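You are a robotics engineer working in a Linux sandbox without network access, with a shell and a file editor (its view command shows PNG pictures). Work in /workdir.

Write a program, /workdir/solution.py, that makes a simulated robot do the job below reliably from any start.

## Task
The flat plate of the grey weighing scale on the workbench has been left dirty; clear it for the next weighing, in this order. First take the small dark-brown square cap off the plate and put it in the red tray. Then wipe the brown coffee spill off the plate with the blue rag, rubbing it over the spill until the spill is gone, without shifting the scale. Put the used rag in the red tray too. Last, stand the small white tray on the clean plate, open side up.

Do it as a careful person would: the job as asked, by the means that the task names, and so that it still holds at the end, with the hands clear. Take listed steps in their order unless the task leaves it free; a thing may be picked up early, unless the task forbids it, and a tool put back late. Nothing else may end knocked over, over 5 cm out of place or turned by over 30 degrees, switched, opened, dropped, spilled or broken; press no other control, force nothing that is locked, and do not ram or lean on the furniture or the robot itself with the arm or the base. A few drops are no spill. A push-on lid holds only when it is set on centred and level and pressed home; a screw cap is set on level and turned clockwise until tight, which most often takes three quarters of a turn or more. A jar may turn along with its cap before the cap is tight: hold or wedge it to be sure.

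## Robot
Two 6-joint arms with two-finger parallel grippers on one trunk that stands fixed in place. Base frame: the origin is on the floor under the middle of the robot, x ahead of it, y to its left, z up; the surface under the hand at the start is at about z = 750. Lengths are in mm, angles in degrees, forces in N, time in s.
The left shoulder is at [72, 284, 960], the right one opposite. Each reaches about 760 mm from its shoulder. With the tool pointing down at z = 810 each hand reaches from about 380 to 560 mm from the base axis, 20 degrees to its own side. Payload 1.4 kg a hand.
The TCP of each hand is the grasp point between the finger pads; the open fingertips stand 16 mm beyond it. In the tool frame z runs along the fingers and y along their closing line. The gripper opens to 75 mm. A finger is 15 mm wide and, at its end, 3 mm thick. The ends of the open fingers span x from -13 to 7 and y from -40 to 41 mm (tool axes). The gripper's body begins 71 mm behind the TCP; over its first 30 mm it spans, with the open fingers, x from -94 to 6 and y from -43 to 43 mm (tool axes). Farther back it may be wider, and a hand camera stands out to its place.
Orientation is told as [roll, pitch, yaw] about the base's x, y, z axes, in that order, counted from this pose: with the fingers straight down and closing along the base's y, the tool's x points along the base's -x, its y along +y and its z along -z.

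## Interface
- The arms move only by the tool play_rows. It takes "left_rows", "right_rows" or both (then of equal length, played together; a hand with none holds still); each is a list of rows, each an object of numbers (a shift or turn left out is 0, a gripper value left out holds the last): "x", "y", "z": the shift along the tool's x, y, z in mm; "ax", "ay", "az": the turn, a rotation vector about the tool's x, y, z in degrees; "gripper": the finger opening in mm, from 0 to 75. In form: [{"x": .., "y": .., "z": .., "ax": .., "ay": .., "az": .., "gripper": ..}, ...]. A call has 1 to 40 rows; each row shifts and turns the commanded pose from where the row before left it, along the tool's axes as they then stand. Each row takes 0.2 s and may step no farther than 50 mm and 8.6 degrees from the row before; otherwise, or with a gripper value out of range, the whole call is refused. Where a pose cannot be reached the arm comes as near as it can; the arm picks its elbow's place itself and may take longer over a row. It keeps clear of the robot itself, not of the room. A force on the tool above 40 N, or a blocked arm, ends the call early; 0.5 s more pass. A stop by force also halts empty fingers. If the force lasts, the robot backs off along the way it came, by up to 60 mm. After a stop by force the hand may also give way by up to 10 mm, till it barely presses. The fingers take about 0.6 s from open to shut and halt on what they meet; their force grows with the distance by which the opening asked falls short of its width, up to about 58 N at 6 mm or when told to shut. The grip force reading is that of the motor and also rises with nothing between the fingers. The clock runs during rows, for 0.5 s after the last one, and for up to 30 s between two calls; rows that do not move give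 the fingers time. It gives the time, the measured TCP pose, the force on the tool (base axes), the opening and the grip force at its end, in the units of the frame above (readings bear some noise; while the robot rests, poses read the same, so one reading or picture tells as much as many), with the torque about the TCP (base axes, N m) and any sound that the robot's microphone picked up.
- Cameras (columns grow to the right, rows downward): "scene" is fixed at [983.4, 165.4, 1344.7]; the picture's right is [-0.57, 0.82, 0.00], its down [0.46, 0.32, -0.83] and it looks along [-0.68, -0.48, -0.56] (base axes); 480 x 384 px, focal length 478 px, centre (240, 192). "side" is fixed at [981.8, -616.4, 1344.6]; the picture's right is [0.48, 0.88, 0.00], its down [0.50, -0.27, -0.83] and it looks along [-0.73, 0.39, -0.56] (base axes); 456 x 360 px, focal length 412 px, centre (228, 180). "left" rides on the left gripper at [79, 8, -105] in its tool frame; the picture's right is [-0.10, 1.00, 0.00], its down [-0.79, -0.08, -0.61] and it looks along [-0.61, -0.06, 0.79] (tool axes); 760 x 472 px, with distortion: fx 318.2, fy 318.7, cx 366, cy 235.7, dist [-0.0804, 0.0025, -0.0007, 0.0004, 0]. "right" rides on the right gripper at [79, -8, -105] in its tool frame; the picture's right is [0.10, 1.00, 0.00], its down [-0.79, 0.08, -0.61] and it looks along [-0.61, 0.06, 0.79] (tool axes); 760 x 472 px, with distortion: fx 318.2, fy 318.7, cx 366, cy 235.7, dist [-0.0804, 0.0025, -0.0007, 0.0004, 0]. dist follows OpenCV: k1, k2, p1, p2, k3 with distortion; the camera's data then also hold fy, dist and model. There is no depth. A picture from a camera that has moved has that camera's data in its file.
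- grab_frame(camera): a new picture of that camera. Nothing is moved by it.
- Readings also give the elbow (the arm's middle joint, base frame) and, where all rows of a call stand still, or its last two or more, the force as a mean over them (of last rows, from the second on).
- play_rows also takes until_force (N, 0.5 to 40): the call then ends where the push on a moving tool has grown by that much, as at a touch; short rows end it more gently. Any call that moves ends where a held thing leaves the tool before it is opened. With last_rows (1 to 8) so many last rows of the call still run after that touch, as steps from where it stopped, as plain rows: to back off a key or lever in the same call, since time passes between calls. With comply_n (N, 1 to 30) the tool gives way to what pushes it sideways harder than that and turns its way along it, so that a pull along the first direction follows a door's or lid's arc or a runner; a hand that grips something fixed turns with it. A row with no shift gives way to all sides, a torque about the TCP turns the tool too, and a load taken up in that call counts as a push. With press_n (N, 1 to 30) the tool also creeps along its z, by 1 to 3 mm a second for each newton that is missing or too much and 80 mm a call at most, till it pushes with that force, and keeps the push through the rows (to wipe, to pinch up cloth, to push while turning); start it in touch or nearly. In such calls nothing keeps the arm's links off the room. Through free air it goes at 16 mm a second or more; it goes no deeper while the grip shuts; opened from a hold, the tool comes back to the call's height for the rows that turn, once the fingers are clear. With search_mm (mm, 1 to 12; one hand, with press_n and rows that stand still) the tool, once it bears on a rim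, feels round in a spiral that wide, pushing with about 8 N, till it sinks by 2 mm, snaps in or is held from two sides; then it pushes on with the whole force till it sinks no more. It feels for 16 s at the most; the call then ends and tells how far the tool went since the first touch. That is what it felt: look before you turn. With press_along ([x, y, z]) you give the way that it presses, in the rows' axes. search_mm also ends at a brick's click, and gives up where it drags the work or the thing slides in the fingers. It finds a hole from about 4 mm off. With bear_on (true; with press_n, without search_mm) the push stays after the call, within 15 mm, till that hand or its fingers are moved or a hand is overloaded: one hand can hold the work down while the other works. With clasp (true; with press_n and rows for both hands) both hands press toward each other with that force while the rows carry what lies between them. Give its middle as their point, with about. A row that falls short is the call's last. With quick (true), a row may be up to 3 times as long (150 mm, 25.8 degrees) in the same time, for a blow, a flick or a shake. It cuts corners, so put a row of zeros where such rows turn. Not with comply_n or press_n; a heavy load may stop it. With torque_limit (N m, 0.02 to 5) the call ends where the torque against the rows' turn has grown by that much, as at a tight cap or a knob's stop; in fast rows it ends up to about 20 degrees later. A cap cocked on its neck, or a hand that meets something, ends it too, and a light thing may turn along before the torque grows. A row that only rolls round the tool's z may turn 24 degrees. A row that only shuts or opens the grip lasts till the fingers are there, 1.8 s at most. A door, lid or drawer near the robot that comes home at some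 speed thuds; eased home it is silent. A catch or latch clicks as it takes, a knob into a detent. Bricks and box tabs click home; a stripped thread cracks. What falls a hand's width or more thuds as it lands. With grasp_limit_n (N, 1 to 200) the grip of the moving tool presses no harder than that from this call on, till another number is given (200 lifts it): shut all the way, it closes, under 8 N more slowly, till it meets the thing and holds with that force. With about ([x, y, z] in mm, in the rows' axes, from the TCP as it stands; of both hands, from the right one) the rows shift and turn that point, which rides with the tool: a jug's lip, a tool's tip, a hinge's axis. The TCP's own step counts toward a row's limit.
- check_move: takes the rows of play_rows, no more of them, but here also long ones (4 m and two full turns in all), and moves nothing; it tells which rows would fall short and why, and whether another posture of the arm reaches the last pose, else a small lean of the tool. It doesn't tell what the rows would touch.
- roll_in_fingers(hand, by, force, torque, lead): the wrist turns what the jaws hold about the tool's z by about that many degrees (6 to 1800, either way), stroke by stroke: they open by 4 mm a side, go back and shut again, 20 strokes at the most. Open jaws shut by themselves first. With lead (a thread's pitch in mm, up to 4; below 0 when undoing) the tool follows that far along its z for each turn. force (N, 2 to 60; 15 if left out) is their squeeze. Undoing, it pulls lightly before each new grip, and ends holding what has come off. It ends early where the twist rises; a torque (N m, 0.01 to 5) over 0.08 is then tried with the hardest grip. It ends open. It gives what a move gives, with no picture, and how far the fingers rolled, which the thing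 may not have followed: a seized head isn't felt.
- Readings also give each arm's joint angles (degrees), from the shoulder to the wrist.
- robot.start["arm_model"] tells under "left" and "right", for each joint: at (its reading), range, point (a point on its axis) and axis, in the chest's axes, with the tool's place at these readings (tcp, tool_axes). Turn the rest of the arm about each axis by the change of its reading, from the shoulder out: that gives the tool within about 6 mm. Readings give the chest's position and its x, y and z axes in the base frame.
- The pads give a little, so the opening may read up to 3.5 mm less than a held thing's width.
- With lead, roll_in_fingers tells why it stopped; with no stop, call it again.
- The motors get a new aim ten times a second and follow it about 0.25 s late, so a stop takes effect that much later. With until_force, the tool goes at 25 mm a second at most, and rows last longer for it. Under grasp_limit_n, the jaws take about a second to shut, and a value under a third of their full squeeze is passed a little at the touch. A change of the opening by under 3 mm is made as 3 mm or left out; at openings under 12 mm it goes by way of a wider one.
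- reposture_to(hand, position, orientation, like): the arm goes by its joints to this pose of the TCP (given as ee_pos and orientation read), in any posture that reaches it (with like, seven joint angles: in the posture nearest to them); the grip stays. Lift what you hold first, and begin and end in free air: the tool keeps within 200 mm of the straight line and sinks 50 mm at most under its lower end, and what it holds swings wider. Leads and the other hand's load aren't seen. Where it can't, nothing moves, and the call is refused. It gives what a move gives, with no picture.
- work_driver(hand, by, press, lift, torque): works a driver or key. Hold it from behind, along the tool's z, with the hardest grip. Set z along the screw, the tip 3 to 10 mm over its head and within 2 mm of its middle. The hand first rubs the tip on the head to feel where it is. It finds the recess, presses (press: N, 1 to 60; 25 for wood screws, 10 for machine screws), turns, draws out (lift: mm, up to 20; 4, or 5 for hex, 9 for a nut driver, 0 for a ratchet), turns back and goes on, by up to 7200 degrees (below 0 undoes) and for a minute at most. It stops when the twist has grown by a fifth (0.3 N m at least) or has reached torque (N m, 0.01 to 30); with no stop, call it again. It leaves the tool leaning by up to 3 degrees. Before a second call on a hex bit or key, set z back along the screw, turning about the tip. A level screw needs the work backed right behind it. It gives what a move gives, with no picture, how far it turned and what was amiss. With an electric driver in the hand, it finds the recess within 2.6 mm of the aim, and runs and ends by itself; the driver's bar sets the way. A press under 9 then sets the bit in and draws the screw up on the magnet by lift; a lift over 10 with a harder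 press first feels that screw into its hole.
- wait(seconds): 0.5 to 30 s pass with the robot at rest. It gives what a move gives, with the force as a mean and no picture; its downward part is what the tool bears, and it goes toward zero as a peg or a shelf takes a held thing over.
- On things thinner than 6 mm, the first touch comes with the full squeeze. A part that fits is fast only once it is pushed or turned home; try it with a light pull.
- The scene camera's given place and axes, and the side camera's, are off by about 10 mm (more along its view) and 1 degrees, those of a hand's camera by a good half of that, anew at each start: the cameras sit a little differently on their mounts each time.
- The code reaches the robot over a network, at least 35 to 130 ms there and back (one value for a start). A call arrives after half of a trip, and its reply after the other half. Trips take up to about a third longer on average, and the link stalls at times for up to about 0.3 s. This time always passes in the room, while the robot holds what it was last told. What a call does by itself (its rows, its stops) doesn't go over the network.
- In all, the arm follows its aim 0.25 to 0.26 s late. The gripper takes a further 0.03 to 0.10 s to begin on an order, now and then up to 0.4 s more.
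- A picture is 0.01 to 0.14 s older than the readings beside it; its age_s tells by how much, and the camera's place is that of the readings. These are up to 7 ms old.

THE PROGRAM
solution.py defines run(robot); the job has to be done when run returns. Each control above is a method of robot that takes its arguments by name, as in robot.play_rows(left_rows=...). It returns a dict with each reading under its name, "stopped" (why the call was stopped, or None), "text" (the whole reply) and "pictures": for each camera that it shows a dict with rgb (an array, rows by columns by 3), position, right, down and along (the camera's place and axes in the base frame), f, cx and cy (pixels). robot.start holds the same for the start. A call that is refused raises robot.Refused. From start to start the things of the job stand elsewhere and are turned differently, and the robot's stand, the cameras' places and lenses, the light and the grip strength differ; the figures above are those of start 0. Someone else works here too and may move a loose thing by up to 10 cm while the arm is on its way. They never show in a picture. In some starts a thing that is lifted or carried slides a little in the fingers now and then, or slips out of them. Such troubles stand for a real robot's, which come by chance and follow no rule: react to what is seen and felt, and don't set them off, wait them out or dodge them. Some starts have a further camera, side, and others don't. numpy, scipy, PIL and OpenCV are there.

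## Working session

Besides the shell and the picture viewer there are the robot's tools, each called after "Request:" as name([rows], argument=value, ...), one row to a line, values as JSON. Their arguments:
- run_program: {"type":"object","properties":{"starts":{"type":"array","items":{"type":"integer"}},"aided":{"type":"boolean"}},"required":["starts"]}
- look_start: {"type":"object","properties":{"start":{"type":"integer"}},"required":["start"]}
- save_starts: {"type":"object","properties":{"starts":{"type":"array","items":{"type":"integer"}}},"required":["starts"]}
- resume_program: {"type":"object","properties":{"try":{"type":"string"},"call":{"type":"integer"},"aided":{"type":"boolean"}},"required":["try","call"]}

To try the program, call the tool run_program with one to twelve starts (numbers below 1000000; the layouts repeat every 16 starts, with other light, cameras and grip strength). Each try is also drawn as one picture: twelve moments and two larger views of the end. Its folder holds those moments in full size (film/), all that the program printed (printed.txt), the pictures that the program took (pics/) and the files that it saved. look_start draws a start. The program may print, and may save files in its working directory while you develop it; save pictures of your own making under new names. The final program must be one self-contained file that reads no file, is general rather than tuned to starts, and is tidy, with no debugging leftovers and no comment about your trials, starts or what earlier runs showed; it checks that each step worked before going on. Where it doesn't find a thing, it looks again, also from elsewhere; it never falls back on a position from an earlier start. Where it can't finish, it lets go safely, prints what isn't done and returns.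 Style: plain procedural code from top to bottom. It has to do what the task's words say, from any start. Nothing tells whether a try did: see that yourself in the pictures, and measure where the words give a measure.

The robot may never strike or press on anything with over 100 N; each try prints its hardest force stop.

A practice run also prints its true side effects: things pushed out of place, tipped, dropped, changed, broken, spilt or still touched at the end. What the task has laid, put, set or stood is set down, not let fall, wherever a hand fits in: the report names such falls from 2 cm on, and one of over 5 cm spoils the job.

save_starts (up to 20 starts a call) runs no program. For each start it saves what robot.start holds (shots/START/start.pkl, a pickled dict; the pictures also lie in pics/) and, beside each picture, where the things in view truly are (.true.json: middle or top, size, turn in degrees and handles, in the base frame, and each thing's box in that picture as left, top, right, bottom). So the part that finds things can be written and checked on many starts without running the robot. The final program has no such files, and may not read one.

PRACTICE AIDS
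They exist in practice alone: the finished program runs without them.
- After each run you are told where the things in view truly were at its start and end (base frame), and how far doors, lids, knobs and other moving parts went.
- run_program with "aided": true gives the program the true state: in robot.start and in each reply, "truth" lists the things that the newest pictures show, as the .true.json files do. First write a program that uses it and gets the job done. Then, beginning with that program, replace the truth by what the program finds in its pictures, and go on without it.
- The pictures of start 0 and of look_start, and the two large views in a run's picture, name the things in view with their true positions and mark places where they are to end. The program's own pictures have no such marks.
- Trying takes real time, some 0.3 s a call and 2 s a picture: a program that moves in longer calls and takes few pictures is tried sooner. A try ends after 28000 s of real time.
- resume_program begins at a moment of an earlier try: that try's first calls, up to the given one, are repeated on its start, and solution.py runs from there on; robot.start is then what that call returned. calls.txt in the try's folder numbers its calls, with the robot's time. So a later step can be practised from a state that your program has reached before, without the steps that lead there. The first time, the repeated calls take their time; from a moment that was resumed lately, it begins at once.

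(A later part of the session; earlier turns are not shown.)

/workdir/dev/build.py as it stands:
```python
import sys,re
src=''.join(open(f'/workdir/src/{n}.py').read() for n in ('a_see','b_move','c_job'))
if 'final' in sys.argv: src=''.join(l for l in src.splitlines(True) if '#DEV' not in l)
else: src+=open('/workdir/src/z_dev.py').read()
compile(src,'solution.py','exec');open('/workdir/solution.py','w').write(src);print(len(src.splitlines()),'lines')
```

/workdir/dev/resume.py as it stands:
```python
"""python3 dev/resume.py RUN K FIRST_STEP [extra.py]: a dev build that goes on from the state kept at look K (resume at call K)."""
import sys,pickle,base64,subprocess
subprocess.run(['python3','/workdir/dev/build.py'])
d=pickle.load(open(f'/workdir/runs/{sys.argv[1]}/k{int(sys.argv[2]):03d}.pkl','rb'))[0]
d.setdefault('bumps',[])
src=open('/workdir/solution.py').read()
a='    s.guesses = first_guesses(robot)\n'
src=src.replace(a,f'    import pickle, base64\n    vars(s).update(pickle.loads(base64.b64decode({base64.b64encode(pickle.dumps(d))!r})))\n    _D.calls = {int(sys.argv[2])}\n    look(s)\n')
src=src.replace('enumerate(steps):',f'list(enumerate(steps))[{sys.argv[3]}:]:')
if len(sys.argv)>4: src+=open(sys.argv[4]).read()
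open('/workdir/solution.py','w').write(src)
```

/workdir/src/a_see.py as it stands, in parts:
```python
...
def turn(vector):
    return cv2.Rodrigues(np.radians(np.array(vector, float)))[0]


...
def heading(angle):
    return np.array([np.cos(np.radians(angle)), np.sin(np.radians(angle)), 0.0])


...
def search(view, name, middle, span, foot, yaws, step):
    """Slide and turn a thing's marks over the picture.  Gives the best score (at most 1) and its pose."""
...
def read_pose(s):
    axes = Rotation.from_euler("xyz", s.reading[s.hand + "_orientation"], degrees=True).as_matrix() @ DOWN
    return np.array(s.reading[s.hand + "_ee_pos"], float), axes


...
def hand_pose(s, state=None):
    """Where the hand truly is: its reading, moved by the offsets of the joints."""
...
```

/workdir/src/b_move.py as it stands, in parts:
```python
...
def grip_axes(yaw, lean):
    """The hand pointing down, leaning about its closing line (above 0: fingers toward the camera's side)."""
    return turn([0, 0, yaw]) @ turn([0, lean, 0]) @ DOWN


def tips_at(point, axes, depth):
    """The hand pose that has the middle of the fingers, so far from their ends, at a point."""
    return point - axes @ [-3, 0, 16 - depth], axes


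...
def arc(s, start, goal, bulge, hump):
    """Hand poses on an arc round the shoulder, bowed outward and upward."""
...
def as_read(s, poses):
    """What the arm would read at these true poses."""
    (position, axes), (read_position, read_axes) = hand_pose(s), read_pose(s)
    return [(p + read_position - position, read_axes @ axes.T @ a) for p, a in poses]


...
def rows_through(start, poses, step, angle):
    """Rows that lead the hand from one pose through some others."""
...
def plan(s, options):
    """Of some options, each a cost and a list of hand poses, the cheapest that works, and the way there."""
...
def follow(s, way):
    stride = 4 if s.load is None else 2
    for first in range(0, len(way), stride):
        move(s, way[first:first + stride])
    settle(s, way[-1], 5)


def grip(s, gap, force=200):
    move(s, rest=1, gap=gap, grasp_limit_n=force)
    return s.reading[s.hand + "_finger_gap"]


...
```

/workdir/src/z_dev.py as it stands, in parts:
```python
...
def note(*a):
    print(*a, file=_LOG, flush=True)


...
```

```bash
cd /workdir && cat > /tmp/x.py <<'E'


def place_tray(s):
    def ok(poses, gap=None):
        way = arc(s, hand_pose(s), poses[0], 0, 0)
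        rows = rows_through((read_pose(s)[0], s.commanded), as_read(s, way) + poses[1:], 999, 999)
        if gap is not None:
            rows[0]['gripper'] = gap
        a = s.robot.check_move(left_rows=rows)['text']
        if 'fall short' not in a: return None
        return int(re.search(r"\d+", a).group()) - len(way)
    follow(s, plan(s, [(0, [(np.array([60, 560, 880.]), grip_axes(0, 0))])])[0])
    for real, gap in ((75, None), (75, 0), (0, None)):
        grip(s, real, 10)
        for yaw in (0, 180):
            for lean in (0, 20, 36):
                out = []
                for x in (-20, 30, 80):
                    axes = turn(lean * heading(180)) @ grip_axes(yaw, 0)
                    ys = np.arange(520, 400, -6)
                    poses = [tips_at(np.array([x, 560, 810.]), axes, 0)] + [tips_at(np.array([x, y, 762.]), axes, 0) for y in ys]
                    k = ok(poses, gap)
                    out.append('all' if k is None else ys[k - 2] + 6 if k >= 2 else 'no%d' % k)
                note('MAP', real, gap, 'yaw', yaw, 'lean', lean, *out)
E
python3 dev/resume.py 024_start97 168 3 /tmp/x.py
```

```text
1516 lines
```

Request:
resume_program(try="024_start97", call=168, aided=true)

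```text
start 97: the program ran to its end; ended at 253 s after 63 calls; force stops 0; side effects: none; picture: runs/028_start97/film.png
truly, at the start (base frame, mm): square bottle cap middle [205.0, 300.0, 781.0], turned 61.0 degrees; reject tray middle [247.0, 124.0, 767.0], turned -48.0 degrees; cleaning rag middle [375.0, 245.0, 751.0], its own corners [[261.0, 242.0, 751.0], [374.0, 134.0, 751.0], [485.0, 245.0, 753.0], [371.0, 354.0, 751.0]], 100% lying open; weighing tray middle [55.0, 501.0, 760.0], turned -7.0 degrees; kitchen scale pan top [204.0, 345.0, 768.0], turned -45.0 degrees; kitchen scale middle [191.0, 332.0, 759.0], turned -45.0 degrees; kitchen scale tare button middle [169.0, 233.0, 769.0], slid to -0.0 (shut 0.0, open 2.0); middle press air lever middle [145.0, 614.0, 794.0], turned to 0.0 degrees (shut 90.0, open 0.0); right press trigger middle [583.0, 192.0, 785.0], slid to -0.0 (shut 0.0, open 3.0); wand stem middle [483.0, 574.0, 763.0], turned 20.0 degrees; wand stem middle [458.0, 616.0, 763.0], turned -68.0 degrees; parts tray middle [488.0, 615.0, 762.0], turned -48.0 degrees
truly, at the end (base frame, mm): square bottle cap middle [223.0, 99.0, 767.0], turned 138.0 degrees; reject tray middle [247.0, 124.0, 767.0], turned -48.0 degrees; cleaning rag middle [248.0, 127.0, 772.0], its own corners [[223.0, 124.0, 755.0], [236.0, 83.0, 755.0], [298.0, 94.0, 755.0], [241.0, 178.0, 755.0]], 30% lying open; weighing tray middle [55.0, 501.0, 760.0], turned -7.0 degrees; kitchen scale pan top [204.0, 345.0, 768.0], turned -45.0 degrees; middle press air lever middle [145.0, 614.0, 794.0], turned to 0.0 degrees (shut 90.0, open 0.0); kitchen scale middle [191.0, 332.0, 759.0], turned -45.0 degrees; wand stem middle [-128.0,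 864.0, 905.0], turned -137.0 degrees; cardboard sheet middle [-107.0, 867.0, 892.0], turned -45.0 degrees; cardboard sheet middle [-108.0, 868.0, 885.0], turned -46.0 degrees; cardboard sheet middle [-110.0, 869.0, 878.0], turned -45.0 degrees; wand stem middle [-123.0, 883.0, 905.0], turned -111.0 degrees; kitchen scale tare button middle [169.0, 233.0, 769.0], slid to -0.0 (shut 0.0, open 2.0); wand stem middle [-93.0, 909.0, 905.0], turned -129.0 degrees; plastic bag middle [-128.0, 878.0, 911.0]; hex key middle [375.0, 714.0, 752.0], turned 35.0 degrees
truly, parts that move: kitchen scale tare button slides from 0 (shut) to 2 (open) mm: -0 at the start, -0 to -0 on the way, -0 at the end; middle press air lever turns from 90 (shut) to 0 (open) degrees: 0 at the start, 0 to 0 on the way, 0 at the end; right press trigger slides from 0 (shut) to 3 (open) mm: -0 at the start, -0 to -0 on the way, -0 at the end; middle press trigger slides from 0 (shut) to 3 (open) mm: -0 at the start, -0 to -0 on the way, -0 at the end
Done: cap and rag are in the red tray, and the white tray stands on the clean plate.
```

```bash
cd /workdir && grep "MAP\|move" runs/028_start97/log.txt | cut -c1-200
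```

```text
  [171] 237.8 move [110.9 494.2 883.5] [ 35.7   1.  -12.2  -0.1] off [-0.5  4.7  2.5] F [1.5, -4.3, -1.5] gap 74.4 0.0   
  [172] 239.9 move [ 93.  528.8 884.3] [-20.1   0.2  -7.6  -0. ] off [-1.4 -1.4 -1. ] F [0.3, -3.8, -0.7] gap 74.4 0.0   
  [173] 242.2 move [ 66.2 552.9 881.5] [-76.5  -0.   -1.4   0. ] off [ 0.8  0.9 -0.9] F [-0.5, -0.3, 0.4] gap 74.4 0.0   
  [174] 243.1 move [ 60.5 560.4 882. ] [-89.6  -0.   -0.2   0. ] off [-0.5 -0.4 -2. ] F [0.7, 0.3, 2.1] gap 74.4 0.0   
  [175] 243.9 move [ 60.5 560.4 881.9] [-89.6  -0.1  -0.2   0. ] off  F [0.5, -1.6, 0.3] gap 74.4 0.1   
MAP 75 None yaw 0 lean 0 502 502 502
MAP 75 None yaw 0 lean 20 478 478 478
MAP 75 None yaw 0 lean 36 466 466 466
MAP 75 None yaw 180 lean 0 502 502 502
MAP 75 None yaw 180 lean 20 472 472 472
MAP 75 None yaw 180 lean 36 466 466 466
  [194] 245.7 move [ 60.4 560.4 881.9] [-89.6  -0.1  -0.2   0. ] off  F [0.1, -0.5, 0.6] gap 74.4 0.2   
MAP 75 0 yaw 0 lean 0 502 502 502
MAP 75 0 yaw 0 lean 20 478 478 478
MAP 75 0 yaw 0 lean 36 466 466 466
MAP 75 0 yaw 180 lean 0 502 502 502
MAP 75 0 yaw 180 lean 20 472 472 472
MAP 75 0 yaw 180 lean 36 466 466 466
  [213] 251.9 move [ 59.3 560.9 881.8] [-90.1   0.    0.2   0. ] off  F [1.4, 0.0, 1.0] gap 0.0 0.0   
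MAP 0 None yaw 0 lean 0 484 484 484
MAP 0 None yaw 0 lean 20 448 448 448
MAP 0 None yaw 0 lean 36 430 430 430
MAP 0 None yaw 180 lean 0 484 484 484
MAP 0 None yaw 180 lean 20 448 454 454
MAP 0 None yaw 180 lean 36 430 430 430
```

```bash
cd /workdir && wc -l src/*.py && cat src/c_job.py
```

```text
  629 src/a_see.py
  240 src/b_move.py
  572 src/c_job.py
   75 src/z_dev.py
 1516 total


# ---------------------------------------------------------------- finding

def first_guesses(robot):
    """Rough places of the things, from the pictures of the start.  The spill gives away a half hidden scale."""
    views = [make_view(picture) for picture in robot.start["pictures"].values()]
    guesses, middle, span = {}, (300, 0), 650
    for name, least in (("red tray", 0.1), ("scale", 0.36), ("spill", 0.45), ("white tray", 0.6), ("rag", 0.2)):
        yaws, foot = np.arange(0, SYMMETRY[name], 6), PLATE if name == "spill" else BENCH
        score, pose = max((search(view, name, middle, span, foot, yaws, 3 + span // 300) for view in views),
                          key=lambda result: result[0])
        note("guess", name, score, pose)  #DEV
        if score > least:
            guesses.setdefault("scale" if name == "spill" else name, pose)
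            middle, span = guesses.get("scale", pose), 340
    return guesses


def ring(middle, radius, first=0):
    return [np.r_[middle[:2], BENCH] + radius * heading(first + angle) for angle in (0, 60, -60, 120, -120, 180)]


def take_over(s, hand):
    """Move the other hand aside and go on with this one."""
    other, side = ("left", 1) if hand == "right" else ("right", -1)
    start_estimate(s, other)
    position, axes = hand_pose(s)
    aside = np.array(s.robot.start[other + "_ee_pos"], float)
    aside[1] = side * max(side * aside[1], 180)
    s.middle = aside
    if np.linalg.norm(aside - position) > 20:
        follow(s, plan(s, [(0, [(aside, grip_axes(0, 0))])])[0])
    start_estimate(s, hand)
    s.brightest, s.seated = take_view(s).picture["rgb"], False


def survey(s):
    """Start afresh: choose the arm, lock its camera on to the red tray, and find the scale."""
    s.hand, s.guesses = None, s.guesses | s.places
    spots = [s.guesses[name][:3] for name in ("red tray", "scale") if name in s.guesses]
    spots += ring(spots[0], 150) if spots else []
    spots += [np.array([x, y, BENCH]) for y in (-200, 200, -450, 450) for x in (300, 520)]
    for spot in spots:
        for _ in range(3):
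            hand = "left" if s.guesses.get("scale", spot)[1] > 0 else "right"
            if hand != s.hand:
                take_over(s, hand)
            s.middle = s.guesses.get("scale", spot)[:3]
            if not view_from(s, disc(spot, 125), 930):
                break
            view = take_view(s)
            s.brightest = np.maximum(s.brightest, view.picture["rgb"])
            s.seated = s.seated or seat_camera(s, view, s.brightest)
            share, spot = lock_on(s, spot)
            if "red tray" in s.places and s.seated:
                s.middle = find_scale(s)[:3]
                return
            if share < 0.3:
                break
    raise Setback("the red tray is not to be found")


def find(s, name):
    """See a thing, going to its last known place and then round about if need be."""
    pose, last = locate(s, name), s.places.get(name, s.guesses.get(name))
    middle, radius = s.places.get("scale", s.places["red tray"]), np.hypot(*SIZE[name][:2]) / 2 + 25
    spots = [] if last is None else [last[:3]] + ring(last, 100)
    spots += [middle[:3]] * (name == "cap") + ring(middle, 220, bearing(middle[:2] - s.places["red tray"][:2]))
    for count, spot in enumerate(spots):
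        if pose is None and view_from(s, disc(spot, radius)):
            if count > 0 and name in ("cap", "rag", "white tray"):
                s.places.pop(name, None)
            pose = locate(s, name)
    if pose is None:
        raise Setback(f"the {name} is not to be found")
    return pose


def find_scale(s):
    """One corner does not tell which way the scale stands, so look again from where more of it is seen."""
    scale = find(s, "scale")
    for lowest in (890, 910, 930):
        fitting, seen = s.shares["scale"]
        if fitting > max(0.33, 0.78 * seen):
            break
        view_from(s, marks_of("scale", scale), lowest)
        scale = find(s, "scale")
    return scale


def follow_thing(name, poses, before, after):
    """Hand poses moved along with a thing, and how far the thing's corners have gone."""
    spin = turn([0, 0, wrap(after[5] - before[5], SYMMETRY[name])])
    spin = turn([after[3], after[4], 0]) @ spin @ turn([before[3], before[4], 0]).T
    distance = np.linalg.norm(after[:3] - before[:3]) + np.radians(np.linalg.norm(turn_vector(spin))) * SIZE[name][0] / 2
    return [(after[:3] + spin @ (p - before[:3]), spin @ a) for p, a in poses], distance


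def approach(s, name, options):
    """Go to the first pose of the best option at a thing, and aim the rest anew from there."""
    pose = find(s, name)
    for _ in range(4):
        way, poses = plan(s, options(s, pose))
        follow(s, way)
        seen = find(s, name)
        poses, distance = follow_thing(name, poses, pose, seen)
        note("  approach", name, distance)  #DEV
        if distance < 25:
            if np.linalg.norm(hand_pose(s)[0] - poses[0][0]) > 30:
                follow(s, plan(s, [(0, poses)])[0])
            return poses
        pose = seen
    raise Setback(f"the {name} does not stay put")


def close_in(s, name, poses):
    """Go down from the first pose to the second, looking on the way whether the thing is still there."""
    for share in (0.0, 0.55, 1.0):
        pose = s.places[name]
        settle(s, (poses[0][0] + share * (poses[1][0] - poses[0][0]), poses[1][1]), 3)
        seen = locate(s, name) if share else pose
        if seen is None and visible_share(full_view(s), marks_of(name, pose)) > 0.25:
            raise Setback(f"the {name} has gone")
        poses, distance = follow_thing(name, poses, pose, pose if seen is None else seen)
        note("  close in", name, distance)  #DEV
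        if distance > (30 if name == "rag" else 15):
            raise Setback(f"the {name} has moved")
    settle(s, poses[1])
    return poses


# ---------------------------------------------------------------- holding

def take_hold(s, name):
    """Note where a thing sits in the hand."""
    (position, axes), pose = hand_pose(s), s.places[name]
    if s.held is None:
        s.taken_at = position, axes
    s.held, s.in_hand = name, ((pose[:3] - position) @ axes, axes.T @ thing_axes(pose))
    rim = outline(*SIZE[name][:2], 12 if name == "white tray" else 0, 15)[0]
    s.load = None if name == "rag" else (to_base(pose, np.r_[rim, rim + SIZE[name][2] * UP]) - position) @ axes
    del s.places[name]


def held_pose(s):
    """The pose of the thing in the hand."""
    position, axes = hand_pose(s)
    axes, position = axes @ s.in_hand[1], position + axes @ s.in_hand[0]
    yaw = bearing(axes[:, 0])
    return np.r_[position, turn_vector(axes @ turn([0, 0, -yaw]))[:2], yaw]


def hand_for(s, point, yaw):
    """The hand pose that has the thing in the hand level at a point."""
    axes = turn([0, 0, yaw]) @ s.in_hand[1].T
    return point - axes @ s.in_hand[0], axes


def let_go(s, gap):
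    """Open the fingers and draw them back."""
    name, pose = s.held, held_pose(s)
    pose[2:5] = ground(s, pose[None, :3])[0], 0, 0
    s.held, s.load, s.guesses[name] = None, None, pose
    if name in SLOT:
        s.places[name] = pose
        set_thing(s, name, pose, stands_level(s, pose))
    grip(s, gap)
    start = hand_pose(s)
    for distance in (25, 65):
        settle(s, backed(start, distance), 6)
    grip(s, 75)


def still_held(s):
    least, most = (18, 45) if s.held == "cap" else (0.3, 15)
    return least < s.reading[s.hand + "_finger_gap"] < most and s.reading[s.hand + "_grip_force"] > 2


def put_back(s):
    """Set the held thing down where it was taken from; if there is no way, then where the hand is."""
    position, axes = hand_pose(s)
    try:
        follow(s, plan(s, [(0, [(np.r_[s.taken_at[0][:2], position[2]], s.taken_at[1])])])[0])
        pose = s.taken_at
    except OutOfReach:
        pose = np.r_[position[:2], ground(s, position[None], 30)[0] + 25], axes
    settle(s, shifted(pose, 8 * UP), 5)
    touch_down(s, 3)


def recover(s):
    """After a setback: set down what is still held, and lift the hand clear."""
    for attempt in range(3):
        try:
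            if s.held:
                if still_held(s) and attempt < 2:
                    put_back(s)
                let_go(s, min(s.reading[s.hand + "_finger_gap"] + 20, 75))
            if hand_pose(s)[0][2] < BENCH + 80:
                settle(s, backed(hand_pose(s), 55), 8)
            grip(s, 75)
            return
        except (Setback, s.robot.Refused) as setback:
            print("While drawing back:", setback)


# ---------------------------------------------------------------- the cap

def cap_grasps(s, cap):
    options = []
    for yaw in cap[5] + np.arange(0, 360, 90):
        for lean in (0, 12, 22, -12, -24):
            pose = tips_at(cap[:3] + 15 * UP, grip_axes(yaw, lean), 7)
            lifted = shifted(pose, (BENCH + 52 - cap[2]) * UP)
            cost = abs(lean) / 15 + abs(polar(s, pose)[3]) / 90 + max(0, 2 - clearance(s, pose, 56))
            options.append((cost, [backed(pose, 65), pose, lifted]))
    return options


def cap_places(s, tray):
    """By a long wall of the red tray, which leaves the middle free for the rag."""
    options = []
    for x, y in ((0, 22), (0, -22), (25, 22), (25, -22), (-25, 22), (-25, -22), (0, 0), (35, 0), (-35, 0)):
        for yaw in tray[5] + np.arange(0, 360, 45):
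            pose = hand_for(s, to_base(tray, [x, y, 11]), yaw)
            cost = (abs(x) / 40 + (y == 0) + abs(wrap(yaw - tray[5], 90)) / 45 + abs(polar(s, pose)[3]) / 120
                    + max(0, 2 - clearance(s, pose, 56)))
            options.append((cost, [shifted(pose, 41 * UP), pose, backed(pose, 60)]))
    return options


def clear_cap(s):
    """Put the cap in the red tray."""
    for name in ("red tray", "cap"):
        find(s, name)
    if not inside("red tray", s.places["red tray"], s.places["cap"][:3], 10):
        poses = approach(s, "cap", cap_grasps)
        grip(s, 56)
        poses = close_in(s, "cap", poses)
        take_hold(s, "cap")
        grip(s, 0, 20)
        settle(s, poses[2], 4)
        if not still_held(s):
            raise Setback("the cap is not in the fingers")
        poses = approach(s, "red tray", cap_places)
        for pose in poses[:2]:
            settle(s, pose, 3)
        touch_down(s, 2)
        let_go(s, s.reading[s.hand + "_finger_gap"] + 16)
    if not inside("red tray", s.places["red tray"], find(s, "cap")[:3], 10):
        raise Setback("the cap is not in the red tray")
    s.cap_in_tray = to_thing(s.places["red tray"], s.places["cap"][:3])


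# ---------------------------------------------------------------- the spill and the rag

def find_stain(s, middle, radius, least):
    """Middle and radius of the largest stain within a circle on the plate, in the scale's frame; None if clean."""
    points = grid(PAN, 70, 1, SIZE["scale"][2])
    within, brown = np.linalg.norm(points[..., :2] - middle[:2], axis=2) < radius, np.full(points.shape[:2], np.nan)
    for _ in range(3):
        unseen = points[within & np.isnan(brown)]
        if len(unseen) < 0.15 * within.sum():
            break
        look(s)
        hide_held_rag(s)
        view_from(s, to_base(s.places["scale"], unseen[::1 + len(unseen) // 80]), 900)
        if "scale" not in look(s, "scale", "white tray"):
            find(s, "scale")
        hide_held_rag(s)
        brown = np.fmin(brown, see_brown(s, points))
        note("  plate: unseen", np.isnan(brown[within]).mean(), "max", np.nanmax(np.r_[0, brown[within]]))  #DEV
    stain = points[largest_patch(within & (brown > least))]
    if len(stain) < 40:
        return None
    centre, extent = cv2.minEnclosingCircle(stain[:, :2].astype(np.float32))
    note("  stain", len(stain), centre, extent)  #DEV
    return np.r_[centre, SIZE["scale"][2]], extent


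def rag_grasps(s, rag):
    options = []
    for yaw in rag[5] + np.arange(0, 360, 90):
        for ahead in (0, 12, 24, -12, -24, 40, -40):
            for lean in (0, 10, -10):
                pose = tips_at(rag[:3] + ahead * heading(yaw) + 16 * UP, grip_axes(yaw, lean), 0)
                cost = (abs(ahead) / 15 + abs(lean) / 8 + abs(polar(s, pose)[3]) / 60
                        + max(0, 12 - clearance(s, pose, 60)))
                options.append((cost, [backed(pose, 60), pose, (np.r_[pose[0][:2], RAG_HEIGHT], pose[1])]))
    return options


def pick_rag(s):
    poses = approach(s, "rag", rag_grasps)
    grip(s, 60)
    poses = close_in(s, "rag", poses)
    touch_down(s, 5)
    take_hold(s, "rag")
    move(s, rest=6, gap=0, grasp_limit_n=200, **pressing(s, 5))
    settle(s, poses[2], 8)
    if not still_held(s):
        raise Setback("the rag is not in the fingers")


def beside_beam(points, room):
    """Points of the plate, kept so far in front of the robot's beam."""
    return np.c_[np.maximum(points[:, 0], BEAM[1, 0] + room), points[:, 1:]]


def wipe_poses(s, scale):
    """Over the spill, on its middle and round its edge."""
    middle, options = to_base(scale, s.spill[0]), []
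    rim = np.array([middle + (s.spill[1] + 4) * heading(angle) for angle in (0, 90, -90, 135, -135, 180)])
    for room in (8, 16, 24, 32):
        points = beside_beam(np.r_[[middle], rim], room)
        for twist in range(-90, 91, 30):
            for lean in (0, 12, 22, 32, -12):
                axes = grip_axes(bearing(middle - shoulder(s)) + twist, lean)
                poses = [tips_at(point + 12 * UP, axes, 0) for point in points]
                over = backed(poses[0], (RAG_HEIGHT - poses[0][0][2]) / -axes[2, 2])
                cost = (abs(twist) / 90 + abs(lean) / 10 + (points[-1, 0] - rim[-1, 0]) / 5
                        + 9 * (min(clearance(s, pose, 0) for pose in poses) < 0))
                options.append((cost, [over, *poses]))
        if rim[-1, 0] > BEAM[1, 0] + 32:
            break
    return options


def wipe(s):
    """Rub the rag over the spill, in strokes one way and then across."""
    over, pose, *rim = approach(s, "scale", wipe_poses)
    settle(s, pose, 4)
    touch_down(s, 4)
    position, axes = hand_pose(s)
    middle, radius, strokes = to_base(s.places["scale"], s.spill[0]), max(s.spill[1], 15) + 6, []
    for along in (heading(90), heading(0)):
        for k, offset in enumerate(np.linspace(-0.9, 0.9, 2 + int(radius / 7))):
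            for end in (-1, 1) if k % 2 else (1, -1):
                strokes.append(middle + radius * (offset * np.cross(along, UP) + end * np.sqrt(1.1 - offset ** 2) * along))
    path = [tips_at(point, axes, 0)[0] for point in strokes]
    path = [(np.array([max(x, rim[-1][0][0]), y, position[2]]), axes) for x, y, _ in path]
    move(s, path, step=14, **pressing(s, 4))
    settle(s, backed(hand_pose(s), 30), 10)
    settle(s, over, 10)
    if not still_held(s):
        raise Setback("the rag has slipped out")


def rag_places(s, tray):
    """The rag hangs as a strip along the hand's x axis; that goes along the tray, beside the cap."""
    options, aside = [], -10 * np.sign(s.cap_in_tray[1])
    for yaw in tray[5] + np.arange(0, 360, 90):
        for lean in (0, 12, 22, -12):
            point = to_base(tray, [0, aside, 22]) + s.in_hand[0][0] * heading(yaw)
            pose = tips_at(point, grip_axes(yaw, lean), 0)
            over = backed(pose, (RAG_HEIGHT - pose[0][2]) / -pose[1][2, 2])
            cost = abs(wrap(yaw - tray[5], 180)) / 10 + abs(lean) / 10 + max(0, 6 - clearance(s, pose, 22))
            options.append((cost, [over, pose]))
    return options


def stow_rag(s):
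    over, pose = approach(s, "red tray", rag_places)
    settle(s, over, 4)
    for share in (0.5, 1):
        settle(s, (over[0] + share * (pose[0] - over[0]), pose[1]), 3)
    let_go(s, 20)


def rag_stowed(s):
    """Whether the rag lies within the red tray."""
    view_from(s, disc(s.places["red tray"], 100))
    tray = find(s, "red tray")
    blue = blue_patch(s, tray, 200, BENCH + SIZE["red tray"][2])
    outside = np.sum(~inside("red tray", tray, blue, -3))
    note("  rag in tray", len(blue), outside)  #DEV
    return len(blue) > 300 and outside < 0.1 * len(blue)


def wipe_spill(s):
    """Wipe until no trace of the spill is seen, and then once more."""
    for _ in range(4):
        wipe(s)
        if find_stain(s, s.spill[0], s.spill[1] + 3, 0.03) is None:
            break
    wipe(s)
    s.wiped = True


def clean_plate(s):
    """Wipe the spill off, then put the rag in the red tray."""
    stain = find_stain(s, PAN, 70, 0.07)
    if stain:
        s.spill, s.wiped = s.spill if s.spill and not s.wiped else stain, False
    if s.spill is None:
        raise Setback("the spill is not to be found")
    if s.wiped and rag_stowed(s):
        return
    pick_rag(s)
    if not s.wiped:
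        wipe_spill(s)
    stow_rag(s)
    if not rag_stowed(s):
        raise Setback("the rag is not in the red tray")
    if find_stain(s, PAN, 70, 0.07):
        raise Setback("the plate is still stained")


# ---------------------------------------------------------------- the white tray

def way_out(s, tray, reluctance=1.5):
    """A shift of the white tray toward the scale, out from under the robot's beam and clear of the scale."""
    rim, scale = to_base(tray, outline(141, 96, 20, 15)[0]), s.places["scale"]
    shifts = [length * heading(angle) for length in (0, 20, 40, 60, 80) for angle in range(0, 360, 20)]
    free = [shift for shift in shifts if not under_beam(rim + shift).any()
            and (tray[2] > BENCH + 9 or not shift.any() or not inside("scale", scale, rim + shift).any())]
    return min(free, default=np.zeros(3),
               key=lambda shift: reluctance * np.linalg.norm(shift) + np.linalg.norm(tray[:3] + shift - scale[:3]))


def lift_poses(pose, tray, shift):
    """The hand draws the white tray aside, and then lifts it higher than the plate."""
    return [shifted(pose, shift + 4 * UP), shifted(pose, shift + (PLATE + 28 - tray[2]) * UP)]


def tray_grasps(s, tray):
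    """The tray is wider than the gripper opens, so it is taken by a wall."""
    walls = [((x, side * 38.5, 0), 0) for x in (-36, -18, 0, 18, 36) for side in (-1, 1)]
    walls += [((side * 61, y, 0), 90) for y in (-14, 0, 14) for side in (-1, 1)]
    options, shift = [], way_out(s, tray)
    for point, along in walls:
        for yaw in (along, along + 180):
            for lean in (0, 12, 22, -12, -22, -32):
                corner = 10 * np.sin(np.radians(abs(lean)))
                pose = tips_at(to_base(tray, point + (6.5 + corner) * UP), thing_axes(tray) @ grip_axes(yaw, lean), 0)
                cost = (np.linalg.norm(point) / 15 + abs(lean) / 15 + abs(polar(s, pose)[3]) / 120
                        + max(0, 2 - clearance(s, pose, 30)))
                options.append((cost, [backed(pose, 65), pose, lift_poses(pose, tray, shift)[-1]]))
    return options


def tray_hooks(s, tray):
    """The shut fingers dip into the white tray, leaning toward where it is to go, and draw it there."""
    options, shift = [], way_out(s, tray, 0.5)
    along, after = heading(bearing(shift)), SimpleNamespace(places={**s.places, "white tray": tray + [*shift, 0, 0, 0]})
    points = to_base(tray, np.concatenate([outline(125 - 2 * k, 80 - 2 * k, 0, 18)[0] for k in (14, 20, 26, 32)]))
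    for point in points[(points - tray[:3]) @ along > 0]:
        ahead, aside = (point - tray[:3]) @ along, np.cross(point - tray[:3], along)[2]
        for veer in (0, 30, -30):
            for lean in (10, 20, 28, 36, 44):
                for side in (-90, 90):
                    yaw = bearing(shift) + veer
                    pose = tips_at(point + 10 * UP, turn(lean * heading(yaw + 90)) @ grip_axes(yaw + side, 0), 0)
                    if clearance(s, pose, 0) > 1 and clearance(after, shifted(pose, shift), 0) > 1:
                        cost = lean / 12 + abs(veer) / 30 + abs(aside) / 12 - ahead / 15
                        options.append((cost, [backed(pose, 60), pose, shifted(pose, shift + 8 * along)]))
    return options


def draw_tray(s):
    """Draw the white tray over the bench to where the fingers can get round a wall."""
    poses = approach(s, "white tray", tray_hooks)
    grip(s, 0, 10)
    _, start, end = close_in(s, "white tray", poses)
    shift = end[0] - start[0]
    for share in (0.25, 0.5, 0.75, 1, 0.9):
        settle(s, shifted(start, share * shift), 5)
    s.places["white tray"][:2] += shift[:2]
    set_thing(s, "white tray", s.places["white tray"])
    settle(s, backed(hand_pose(s), 50), 6)
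    grip(s, 75)


def tray_places(s, scale):
    """On the middle of the pan and square with it, unless the robot's beam is in the way."""
    options = []
    for away in (0, 7, 14):
        for yaw in scale[5] + np.arange(0, 360, 15):
            pose = hand_for(s, to_base(scale, PAN + (SIZE["scale"][2] + 11) * UP) + [away, 0, 0], yaw)
            over = shifted(pose, 16 * UP)
            cost = (away / 7 + abs(wrap(yaw - scale[5], 90)) / 30 + abs(polar(s, pose)[3]) / 120
                    + 20 * (not load_clear(s, shifted(over, [-5, 0, 0]))) + 20 * (clearance(s, pose, 30) < 4))
            options.append((cost, [over, pose, backed(pose, 60)]))
    return options


def check_tray_in_hand(s):
    """See how the white tray sits in the fingers now.  It can slide and swing only in the plane of the pads."""
    look(s)
    view, (shift, spin), spread, fits = full_view(s), s.in_hand, np.array([7, 2, 3, 1, 5, 1.5]), []

    def slid(slide):
        s.in_hand = slide[:3] + turn(slide[3:]) @ shift, turn(slide[3:]) @ spin
        return held_pose(s)

    def misfit(slide):
        return np.r_[np.arcsinh(edge_misfit(edges, view.eye, slid(slide))), slide / spread]

    for slide in [np.array([x, 0, 0, 0, swing, 0.0]) for x in (0, 8, -8) for swing in (0, 4, -4, 8, -8)]:
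        for reach in (9, 6, 4):
            edges = match_edges(view, "white tray", slid(slide), reach)
            slide = least_squares(misfit, slide).x
        fitting = np.sum(np.abs(edge_misfit(edges, view.eye, slid(slide))) < 1)
        fits.append((fitting - np.sum((slide / spread) ** 2), fitting / max(edges.seen.sum(), 30), slide))
    _, share, slide = max(fits, key=lambda fit: fit[0])
    s.places["white tray"] = slid(slide)
    note("  in hand", round(share, 2), "", slide)  #DEV
    dev_thing(s, "white tray", s.places["white tray"])  #DEV
    take_hold(s, "white tray")
    if share < 0.55:
        raise Setback("the white tray is not in the fingers as it should be")


def tray_placed(s):
    tray, scale = s.places["white tray"], s.places["scale"]
    return np.linalg.norm(to_thing(scale, tray[:3]) - PAN - SIZE["scale"][2] * UP) < 22


def place_tray(s):
    """Stand the white tray on the plate."""
    find(s, "white tray")
    if not tray_placed(s):
        try:
            poses = approach(s, "white tray", tray_grasps)
        except OutOfReach:
            draw_tray(s)
            poses = approach(s, "white tray", tray_grasps)
        grip(s, 30)
        pose, tray = close_in(s, "white tray", poses)[1], s.places["white tray"]
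        take_hold(s, "white tray")
        grip(s, 0, 40)
        for pose in lift_poses(pose, tray, way_out(s, tray)):
            settle(s, pose, 8)
        check_tray_in_hand(s)
        follow(s, plan(s, tray_places(s, s.places["scale"]))[0])
        check_tray_in_hand(s)
        way, poses = plan(s, tray_places(s, s.places["scale"]))
        follow(s, way)
        settle(s, poses[1], 3)
        touch_down(s, 2)
        let_go(s, 26)
    view_from(s, disc(s.places["scale"], 120))
    if not (look(s, "scale", "white tray") >= {"scale", "white tray"} and tray_placed(s)):
        raise Setback("the white tray is not on the plate")


# ---------------------------------------------------------------- the job

def run(robot):
    s = SimpleNamespace(robot=robot, reading=robot.start, places={}, held=None, spill=None, wiped=False, bumps=[])
    dev_start(s)  #DEV
    s.guesses = first_guesses(robot)
    steps = [(survey, "find the scale"), (clear_cap, "put the cap in the red tray"),
             (clean_plate, "wipe the plate and put the rag in the red tray"),
             (place_tray, "stand the white tray on the plate")]
    for index, (step, task) in enumerate(steps):
        for attempt in range(TRIES):
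            try:
                note("=====", task)  #DEV
                if index > 0 and (attempt == 3 or "scale" not in s.places):
                    survey(s)
                step(s)
                break
            except (Setback, robot.Refused, np.linalg.LinAlgError) as setback:
                print(f"Setback while trying to {task}: {setback}")
                note("!!!!!", setback)  #DEV
                recover(s)
        else:
            print("Not done:", "; ".join(task for _, task in steps[index:]))
            return
    print("Done: cap and rag are in the red tray, and the white tray stands on the clean plate.")
```

```bash
cd /workdir && cat src/b_move.py && cat src/z_dev.py
```

```text
# ---------------------------------------------------------------- planning

def grip_axes(yaw, lean):
    """The hand pointing down, leaning about its closing line (above 0: fingers toward the camera's side)."""
    return turn([0, 0, yaw]) @ turn([0, lean, 0]) @ DOWN


def tips_at(point, axes, depth):
    """The hand pose that has the middle of the fingers, so far from their ends, at a point."""
    return point - axes @ [-3, 0, 16 - depth], axes


def shifted(pose, shift):
    return pose[0] + shift, pose[1]


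def backed(pose, distance):
    return shifted(pose, -distance * pose[1][:, 2])


def shoulder(s):
    return np.array(s.reading["chest position"]) + np.multiply(s.arm["point"][0], [1, 1, 0])


def polar(s, pose):
    """A hand pose as distance and bearing from the shoulder, height, twist of the wrist, and lean."""
    offset, yaw = pose[0] - shoulder(s), bearing(pose[1][:, 1]) - 90
    lean = turn_vector(turn([0, 0, -yaw]) @ pose[1] @ DOWN)
    return np.r_[np.hypot(*offset[:2]), bearing(offset), offset[2], wrap(yaw - bearing(offset)), lean]


def arc(s, start, goal, bulge, hump):
    """Hand poses on an arc round the shoulder, bowed outward and upward."""
    start, goal = polar(s, start), polar(s, goal)
    change = np.abs(goal - start)
    length = np.linalg.norm([change[0], np.radians(change[1]) * start[0], change[2]]) + bulge + hump
    poses = []
    for t in np.linspace(0, 1, 2 + min(int(max(length / 35, change[3] / 15, change[4:].max() / 8)), 17))[1:]:
        radius, azimuth, height, twist, *lean = start + t * (goal - start)
        bow = np.sin(np.pi * t)
        poses.append((shoulder(s) + (radius + bulge * bow) * heading(azimuth) + (height + hump * bow) * UP,
                      turn([0, 0, azimuth + twist]) @ turn(lean) @ DOWN))
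    return poses


def as_read(s, poses):
    """What the arm would read at these true poses."""
    (position, axes), (read_position, read_axes) = hand_pose(s), read_pose(s)
    return [(p + read_position - position, read_axes @ axes.T @ a) for p, a in poses]


def strain(s, pose):
    """A cost for coming near the end of reach, the wrist's stops, the shoulder, unknown ground or an obstacle."""
    position, axes = pose
    wrist = position - axes @ [45, 0, 166] - shoulder(s)
    slope = np.arctan2(axes[2, 2], axes[:, 2] @ heading(bearing(wrist)))
    out, up = np.hypot(*wrist[:2]) - 20 - 74 * np.cos(slope), wrist[2] - 74 * np.sin(slope)
    stretch = np.hypot(out, up)
    forearm = np.arctan2(up, out) - np.arccos(np.clip((stretch ** 2 - 6192) / (504 * stretch), -1, 1))
    corners = BULK @ axes.T + position
    bulk = (corners - shoulder(s))[:, :2]
    lines = [place[:2] - shoulder(s)[:2] for place in (s.middle, s.places.get("red tray", s.middle))]
    astray = np.min([np.linalg.norm(bulk - np.clip(bulk @ line / (line @ line), 0, 1)[:, None] * line, axis=1)
                     for line in lines], axis=0)
    excess = [(stretch - 480) / 12, (np.degrees(forearm - slope) - 88) / 4, (abs(polar(s, pose)[3]) - 95) / 7,
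              (100 - np.linalg.norm(bulk, axis=1).min()) / 15, (astray.max() - 210) / 30,
              (12 - np.linalg.norm(corners - np.clip(corners, *BEAM), axis=1).min()) / 3]
    excess += [4 - np.linalg.norm(corners - BULK @ a.T - p, axis=1).max() / 20 for p, a in s.bumps]
    return np.sum(np.maximum(excess, 0) ** 2)


def clearance(s, pose, gap):
    """The least height of the hand over bench, scale and trays; below 0 also when it is in the beam."""
    finger = FINGER + [0, gap / 2, 0]
    points = np.concatenate([finger, finger * [1, -1, 1], BULK]) @ pose[1].T + pose[0]
    return -99 if in_beam(points) else np.min(points[:, 2] - ground(s, points, 5))


def in_beam(points):
    return np.all((points > BEAM[0]) & (points < BEAM[1]), axis=1).any()


def load_clear(s, pose):
    if s.load is None:
        return True
    points = s.load @ pose[1].T + pose[0]
    return not in_beam(points) and np.min(points[:, 2] - ground(s, points, 5)) > 5


def rows_through(start, poses, step, angle):
    """Rows that lead the hand from one pose through some others."""
    (position, axes), rows = start, []
    for goal, goal_axes in poses:
        spin = turn_vector(axes.T @ goal_axes)
        count = 1 + int(max(np.linalg.norm(goal - position) / step, np.linalg.norm(spin) / angle))
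        for _ in range(count):
            row = np.r_[(goal - position) @ axes, spin] / count
            rows.append(dict(zip(("x", "y", "z", "ax", "ay", "az"), row.tolist())))
            axes = axes @ turn(spin / count)
        position = goal
    return rows


def route(s, poses, room):
    """A free way to the first of some poses, if the arm can go through them all with room to spare."""
    start, gap = hand_pose(s), s.reading[s.hand + "_finger_gap"]
    nudges = [shifted(pose, room * heading(angle)) for pose in poses[1:3] for angle in (180, 90, -90, 0)]
    for bulge, hump in ((0, 0), (60, 0), (0, 40), (120, 0), (70, 40), (180, 0)):
        way = arc(s, start, poses[0], bulge, hump)
        if not all(clearance(s, pose, gap) > 8 and load_clear(s, pose) for pose in way[:-1]):
            continue
        rows = rows_through((read_pose(s)[0], s.commanded), as_read(s, way + poses[1:]) + poses[:2] + nudges, 999, 999)
        answer = s.robot.check_move(**{s.hand + "_rows": rows})["text"]
        note("      check", bulge, hump, len(way), len(rows), answer[:150])  #DEV
        if "fall short" not in answer:
            return way
        if int(re.search(r"\d+", answer).group()) >= len(way):
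            break
    return None


def plan(s, options):
    """Of some options, each a cost and a list of hand poses, the cheapest that works, and the way there."""
    options = [(cost + max(strain(s, pose) for pose in as_read(s, poses)), poses) for cost, poses in options]
    options.sort(key=lambda option: option[0])
    options = options[:16] + [option for option in options[16:64] if option[0] < options[0][0] + 15]
    for first in range(0, len(options), 16):
        for room in (12, 0) if len(options[first][1]) > 1 else (0,):
            for cost, poses in options[first:first + 16]:
                note("    option", round(float(cost), 2), poses[-1][0], polar(s, poses[-1]))  #DEV
                way = route(s, poses, room)
                if way:
                    return way, poses
    raise OutOfReach("no way to reach the place")


# ---------------------------------------------------------------- moving

def off_by(s, pose):
    """How far the hand is from a pose, in mm or degrees, whichever is more."""
    position, axes = hand_pose(s)
    return max(np.linalg.norm(pose[0] - position), np.linalg.norm(turn_vector(axes.T @ pose[1])))


def move(s, poses=(), step=25, rest=0, gap=None, **options):
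    """Lead the hand through some true poses and rest for some rows.  Tells whether the arm went all the way."""
    position, axes = hand_pose(s)
    aims = [(p, s.commanded @ axes.T @ a) for p, a in poses]
    rows = rows_through((position, s.commanded), aims, step, 7) + [{} for _ in range(rest)]
    if gap is not None:
        rows[0]["gripper"] = gap
    for first in range(0, len(rows), 40):
        s.reading = s.robot.play_rows(**{s.hand + "_rows": rows[first:first + 40]}, **options)
        dev_move(s, poses, options)  #DEV
        if s.reading["stopped"]:
            s.commanded = read_pose(s)[1]
            s.bumps += [hand_pose(s)] * ("left the tool" not in s.reading["stopped"])
            raise Setback(s.reading["stopped"])
        if "out of reach" in s.reading["text"]:
            s.commanded = read_pose(s)[1]
            if poses and "press_n" not in options and off_by(s, poses[-1]) > 25:
                s.bumps.append(poses[-1])
                raise OutOfReach("the arm cannot get any farther")
            return False
    if poses:
        s.commanded = aims[-1][1]
    return True


def settle(s, pose, within=2.0):
    """Go to a pose close by and work off the joints' friction; ease off if the hand is held back."""
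    pushed = np.zeros(3)
    for count in range(5):
        if off_by(s, pose) < within or not move(s, [pose], step=15):
            return
        position, axes = hand_pose(s)
        pushed += pose[0] - position
        if count > 0 and np.linalg.norm(pose[0] - position) > 15:
            s.bumps.append(pose)
            move(s, [(position - pushed, axes)], step=15)
            raise Setback("something is in the way")


def follow(s, way):
    stride = 4 if s.load is None else 2
    for first in range(0, len(way), stride):
        move(s, way[first:first + stride])
    settle(s, way[-1], 5)


def grip(s, gap, force=200):
    move(s, rest=1, gap=gap, grasp_limit_n=force)
    return s.reading[s.hand + "_finger_gap"]


def pressing(s, force):
    return {"press_n": force, "press_along": (-UP @ read_pose(s)[1]).tolist()}


def touch_down(s, force):
    """Sink until the hand, or what it holds, bears on something."""
    for _ in range(8):
        height = hand_pose(s)[0][2]
        move(s, rest=6, **pressing(s, force))
        if height - hand_pose(s)[0][2] < 6:
            return


def view_from(s, points, lowest=890):
    """Take the hand to where its camera sees some points well, if there is such a place."""
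    middle, here, options = points.mean(axis=0), hand_pose(s), []
    for twist in (-100, -70, -35, 0, 35, 70, 100):
        yaw = bearing(middle - shoulder(s)) + twist
        for lean in (-20, 0, 15):
            axes = grip_axes(yaw, lean)
            for ahead in (-120, -70, -20, 30):
                for aside in (-150, -100, -50, 0, 50, 100, 150):
                    for height in (lowest, lowest + 40, lowest + 80):
                        position = np.r_[(middle + ahead * heading(yaw) + aside * heading(yaw + 90))[:2], height]
                        eye = position + axes @ s.view.mount[0], axes @ s.view.mount[1]
                        share = visible_share(SimpleNamespace(**{**vars(s.view), "eye": eye}), points)
                        distance = np.linalg.norm(eye[0] - middle)
                        cost = (distance ** 2 / (eye[0][2] - middle[2]) / 200
                                + np.linalg.norm(position - here[0]) / 400 + abs(twist) / 200)
                        if share > 0.25 and abs(polar(s, (position, axes))[1]) < 115:
                            options.append((share, cost, [(position, axes)]))
    most = max([0.5] + [share for share, _, _ in options])
    options = sorted([(cost - 12 * share / most, poses) for share, cost, poses in options], key=lambda option: option[0])[:500]
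    try:
        follow(s, plan(s, [option for option in options if clearance(s, option[1][0], 75) > 20])[0])
    except OutOfReach:
        return False
    return True


def disc(middle, radius):
    """Points over a disc at the height of the plate."""
    return np.array([[*middle[:2], PLATE] + r * radius * heading(a) for r in (0.5, 1) for a in range(0, 360, 20)])


# DEV helpers
import time as _time
np.set_printoptions(precision=1, suppress=True, linewidth=220)
_LOG = open("log.txt", "w")
_N = {'scale': 'kitchen scale', 'red tray': 'reject tray', 'white tray': 'weighing tray', 'cap': 'square bottle cap', 'rag': 'cleaning rag'}
_D = SimpleNamespace(truth={}, calls=0, pics=0)
TRIES = 5


def note(*a):
    print(*a, file=_LOG, flush=True)


def dev_start(s):
    real = s.robot

    def wrapped(name):
        def call(**kw):
            _D.calls += 1
            if _D.calls > 1200:
                raise RuntimeError("dev call limit")
            r = getattr(real, name)(**kw)
            if name == "grab_frame":
                _D.truth.update({t['name']: t for t in r.get('truth', [])})
            return r
        return call
    _D.truth.update({t['name']: t for t in real.start.get('truth', [])})
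    s.robot = SimpleNamespace(start=real.start, Refused=real.Refused, **{n: wrapped(n) for n in ("play_rows", "grab_frame", "check_move", "wait")})


def dev_move(s, poses, options):
    r, h = s.reading, s.hand
    p, R = hand_pose(s)
    note(f"  [{_D.calls}] {r['time_s']:.1f} move", p, polar(s, (p, R))[3:], 'off', poses[-1][0] - p if poses else '', 'F', r[h + '_contact_force'], 'gap', r[h + '_finger_gap'], r[h + '_grip_force'],
         'press' if 'press_n' in options else '', r['stopped'] or '', [l for l in r['text'].split('\n') if not l.startswith(('left_', 'left j', 'right_', 'right j', 'chest', 'time_s', 'stopped'))] or '')


def dev_thing(s, name, pose):
    t = _D.truth.get(_N[name])
    o = ''
    if t and pose is not None and 'scale' in s.places and _N['scale'] in _D.truth:
        sc = _D.truth[_N['scale']]
        true = np.r_[t['centre'][:2], t.get('foot_top_z', [750])[0]]
        rel = to_thing(s.places['scale'], pose[:3]) - to_thing(np.r_[sc['centre'][:2], 750, 0, 0, sc['yaw']], true)
        o = f"err {pose[:3] - true} yaw {wrap(pose[5] - t.get('yaw', 0), SYMMETRY[name]):.1f} rel {rel} tilt {t.get('tilt')} {t.get('corners', '')}"
    note("      ", name, pose, o)


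def dev_look(s, found):
    note(f"  [{_D.calls}] look", list(found), 'dq', s.state[:7], 'tcp err', hand_pose(s)[0] - read_pose(s)[0], 'mount', s.state[7:13])
    for name in found:
        dev_thing(s, name, s.places[name])
    im = s.view.picture['rgb'][..., ::-1].copy()
    for name, pose in s.places.items():
        pts = marks_of(name, pose)
        for u in project(s.view, pts[np.isfinite(sample(s.view, pts[None])[0, :, 0])]):
            cv2.circle(im, tuple(np.rint(u).astype(int).tolist()), 1, (0, 255, 0) if name in found else (0, 255, 255), -1)
    cv2.imwrite(f"v{_D.calls:03d}.jpg", im)


def dev_spill(s, brown, seen):
    im = np.dstack([np.clip(128 + brown / .05 * 127, 0, 255)] * 3).astype(np.uint8)
    im[~seen] = (120, 0, 0)
    note("   brown max %.3f" % brown.max())
    cv2.imwrite(f"s{_D.calls:03d}.png", im)


def dev_keep(s, wanted):
    import pickle
    d = {k: v for k, v in vars(s).items() if k not in ('robot', 'view', 'brightest')}
    d['reading'] = {k: v for k, v in s.reading.items() if k not in ('pictures', 'truth')}
    pickle.dump((d, wanted, {k: v for k, v in s.view.picture.items() if k != 'rgb'}, _D.truth), open(f"k{_D.calls:03d}.pkl", "wb"))
    cv2.imwrite(f"k{_D.calls:03d}.png", s.view.picture['rgb'][..., ::-1])
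```

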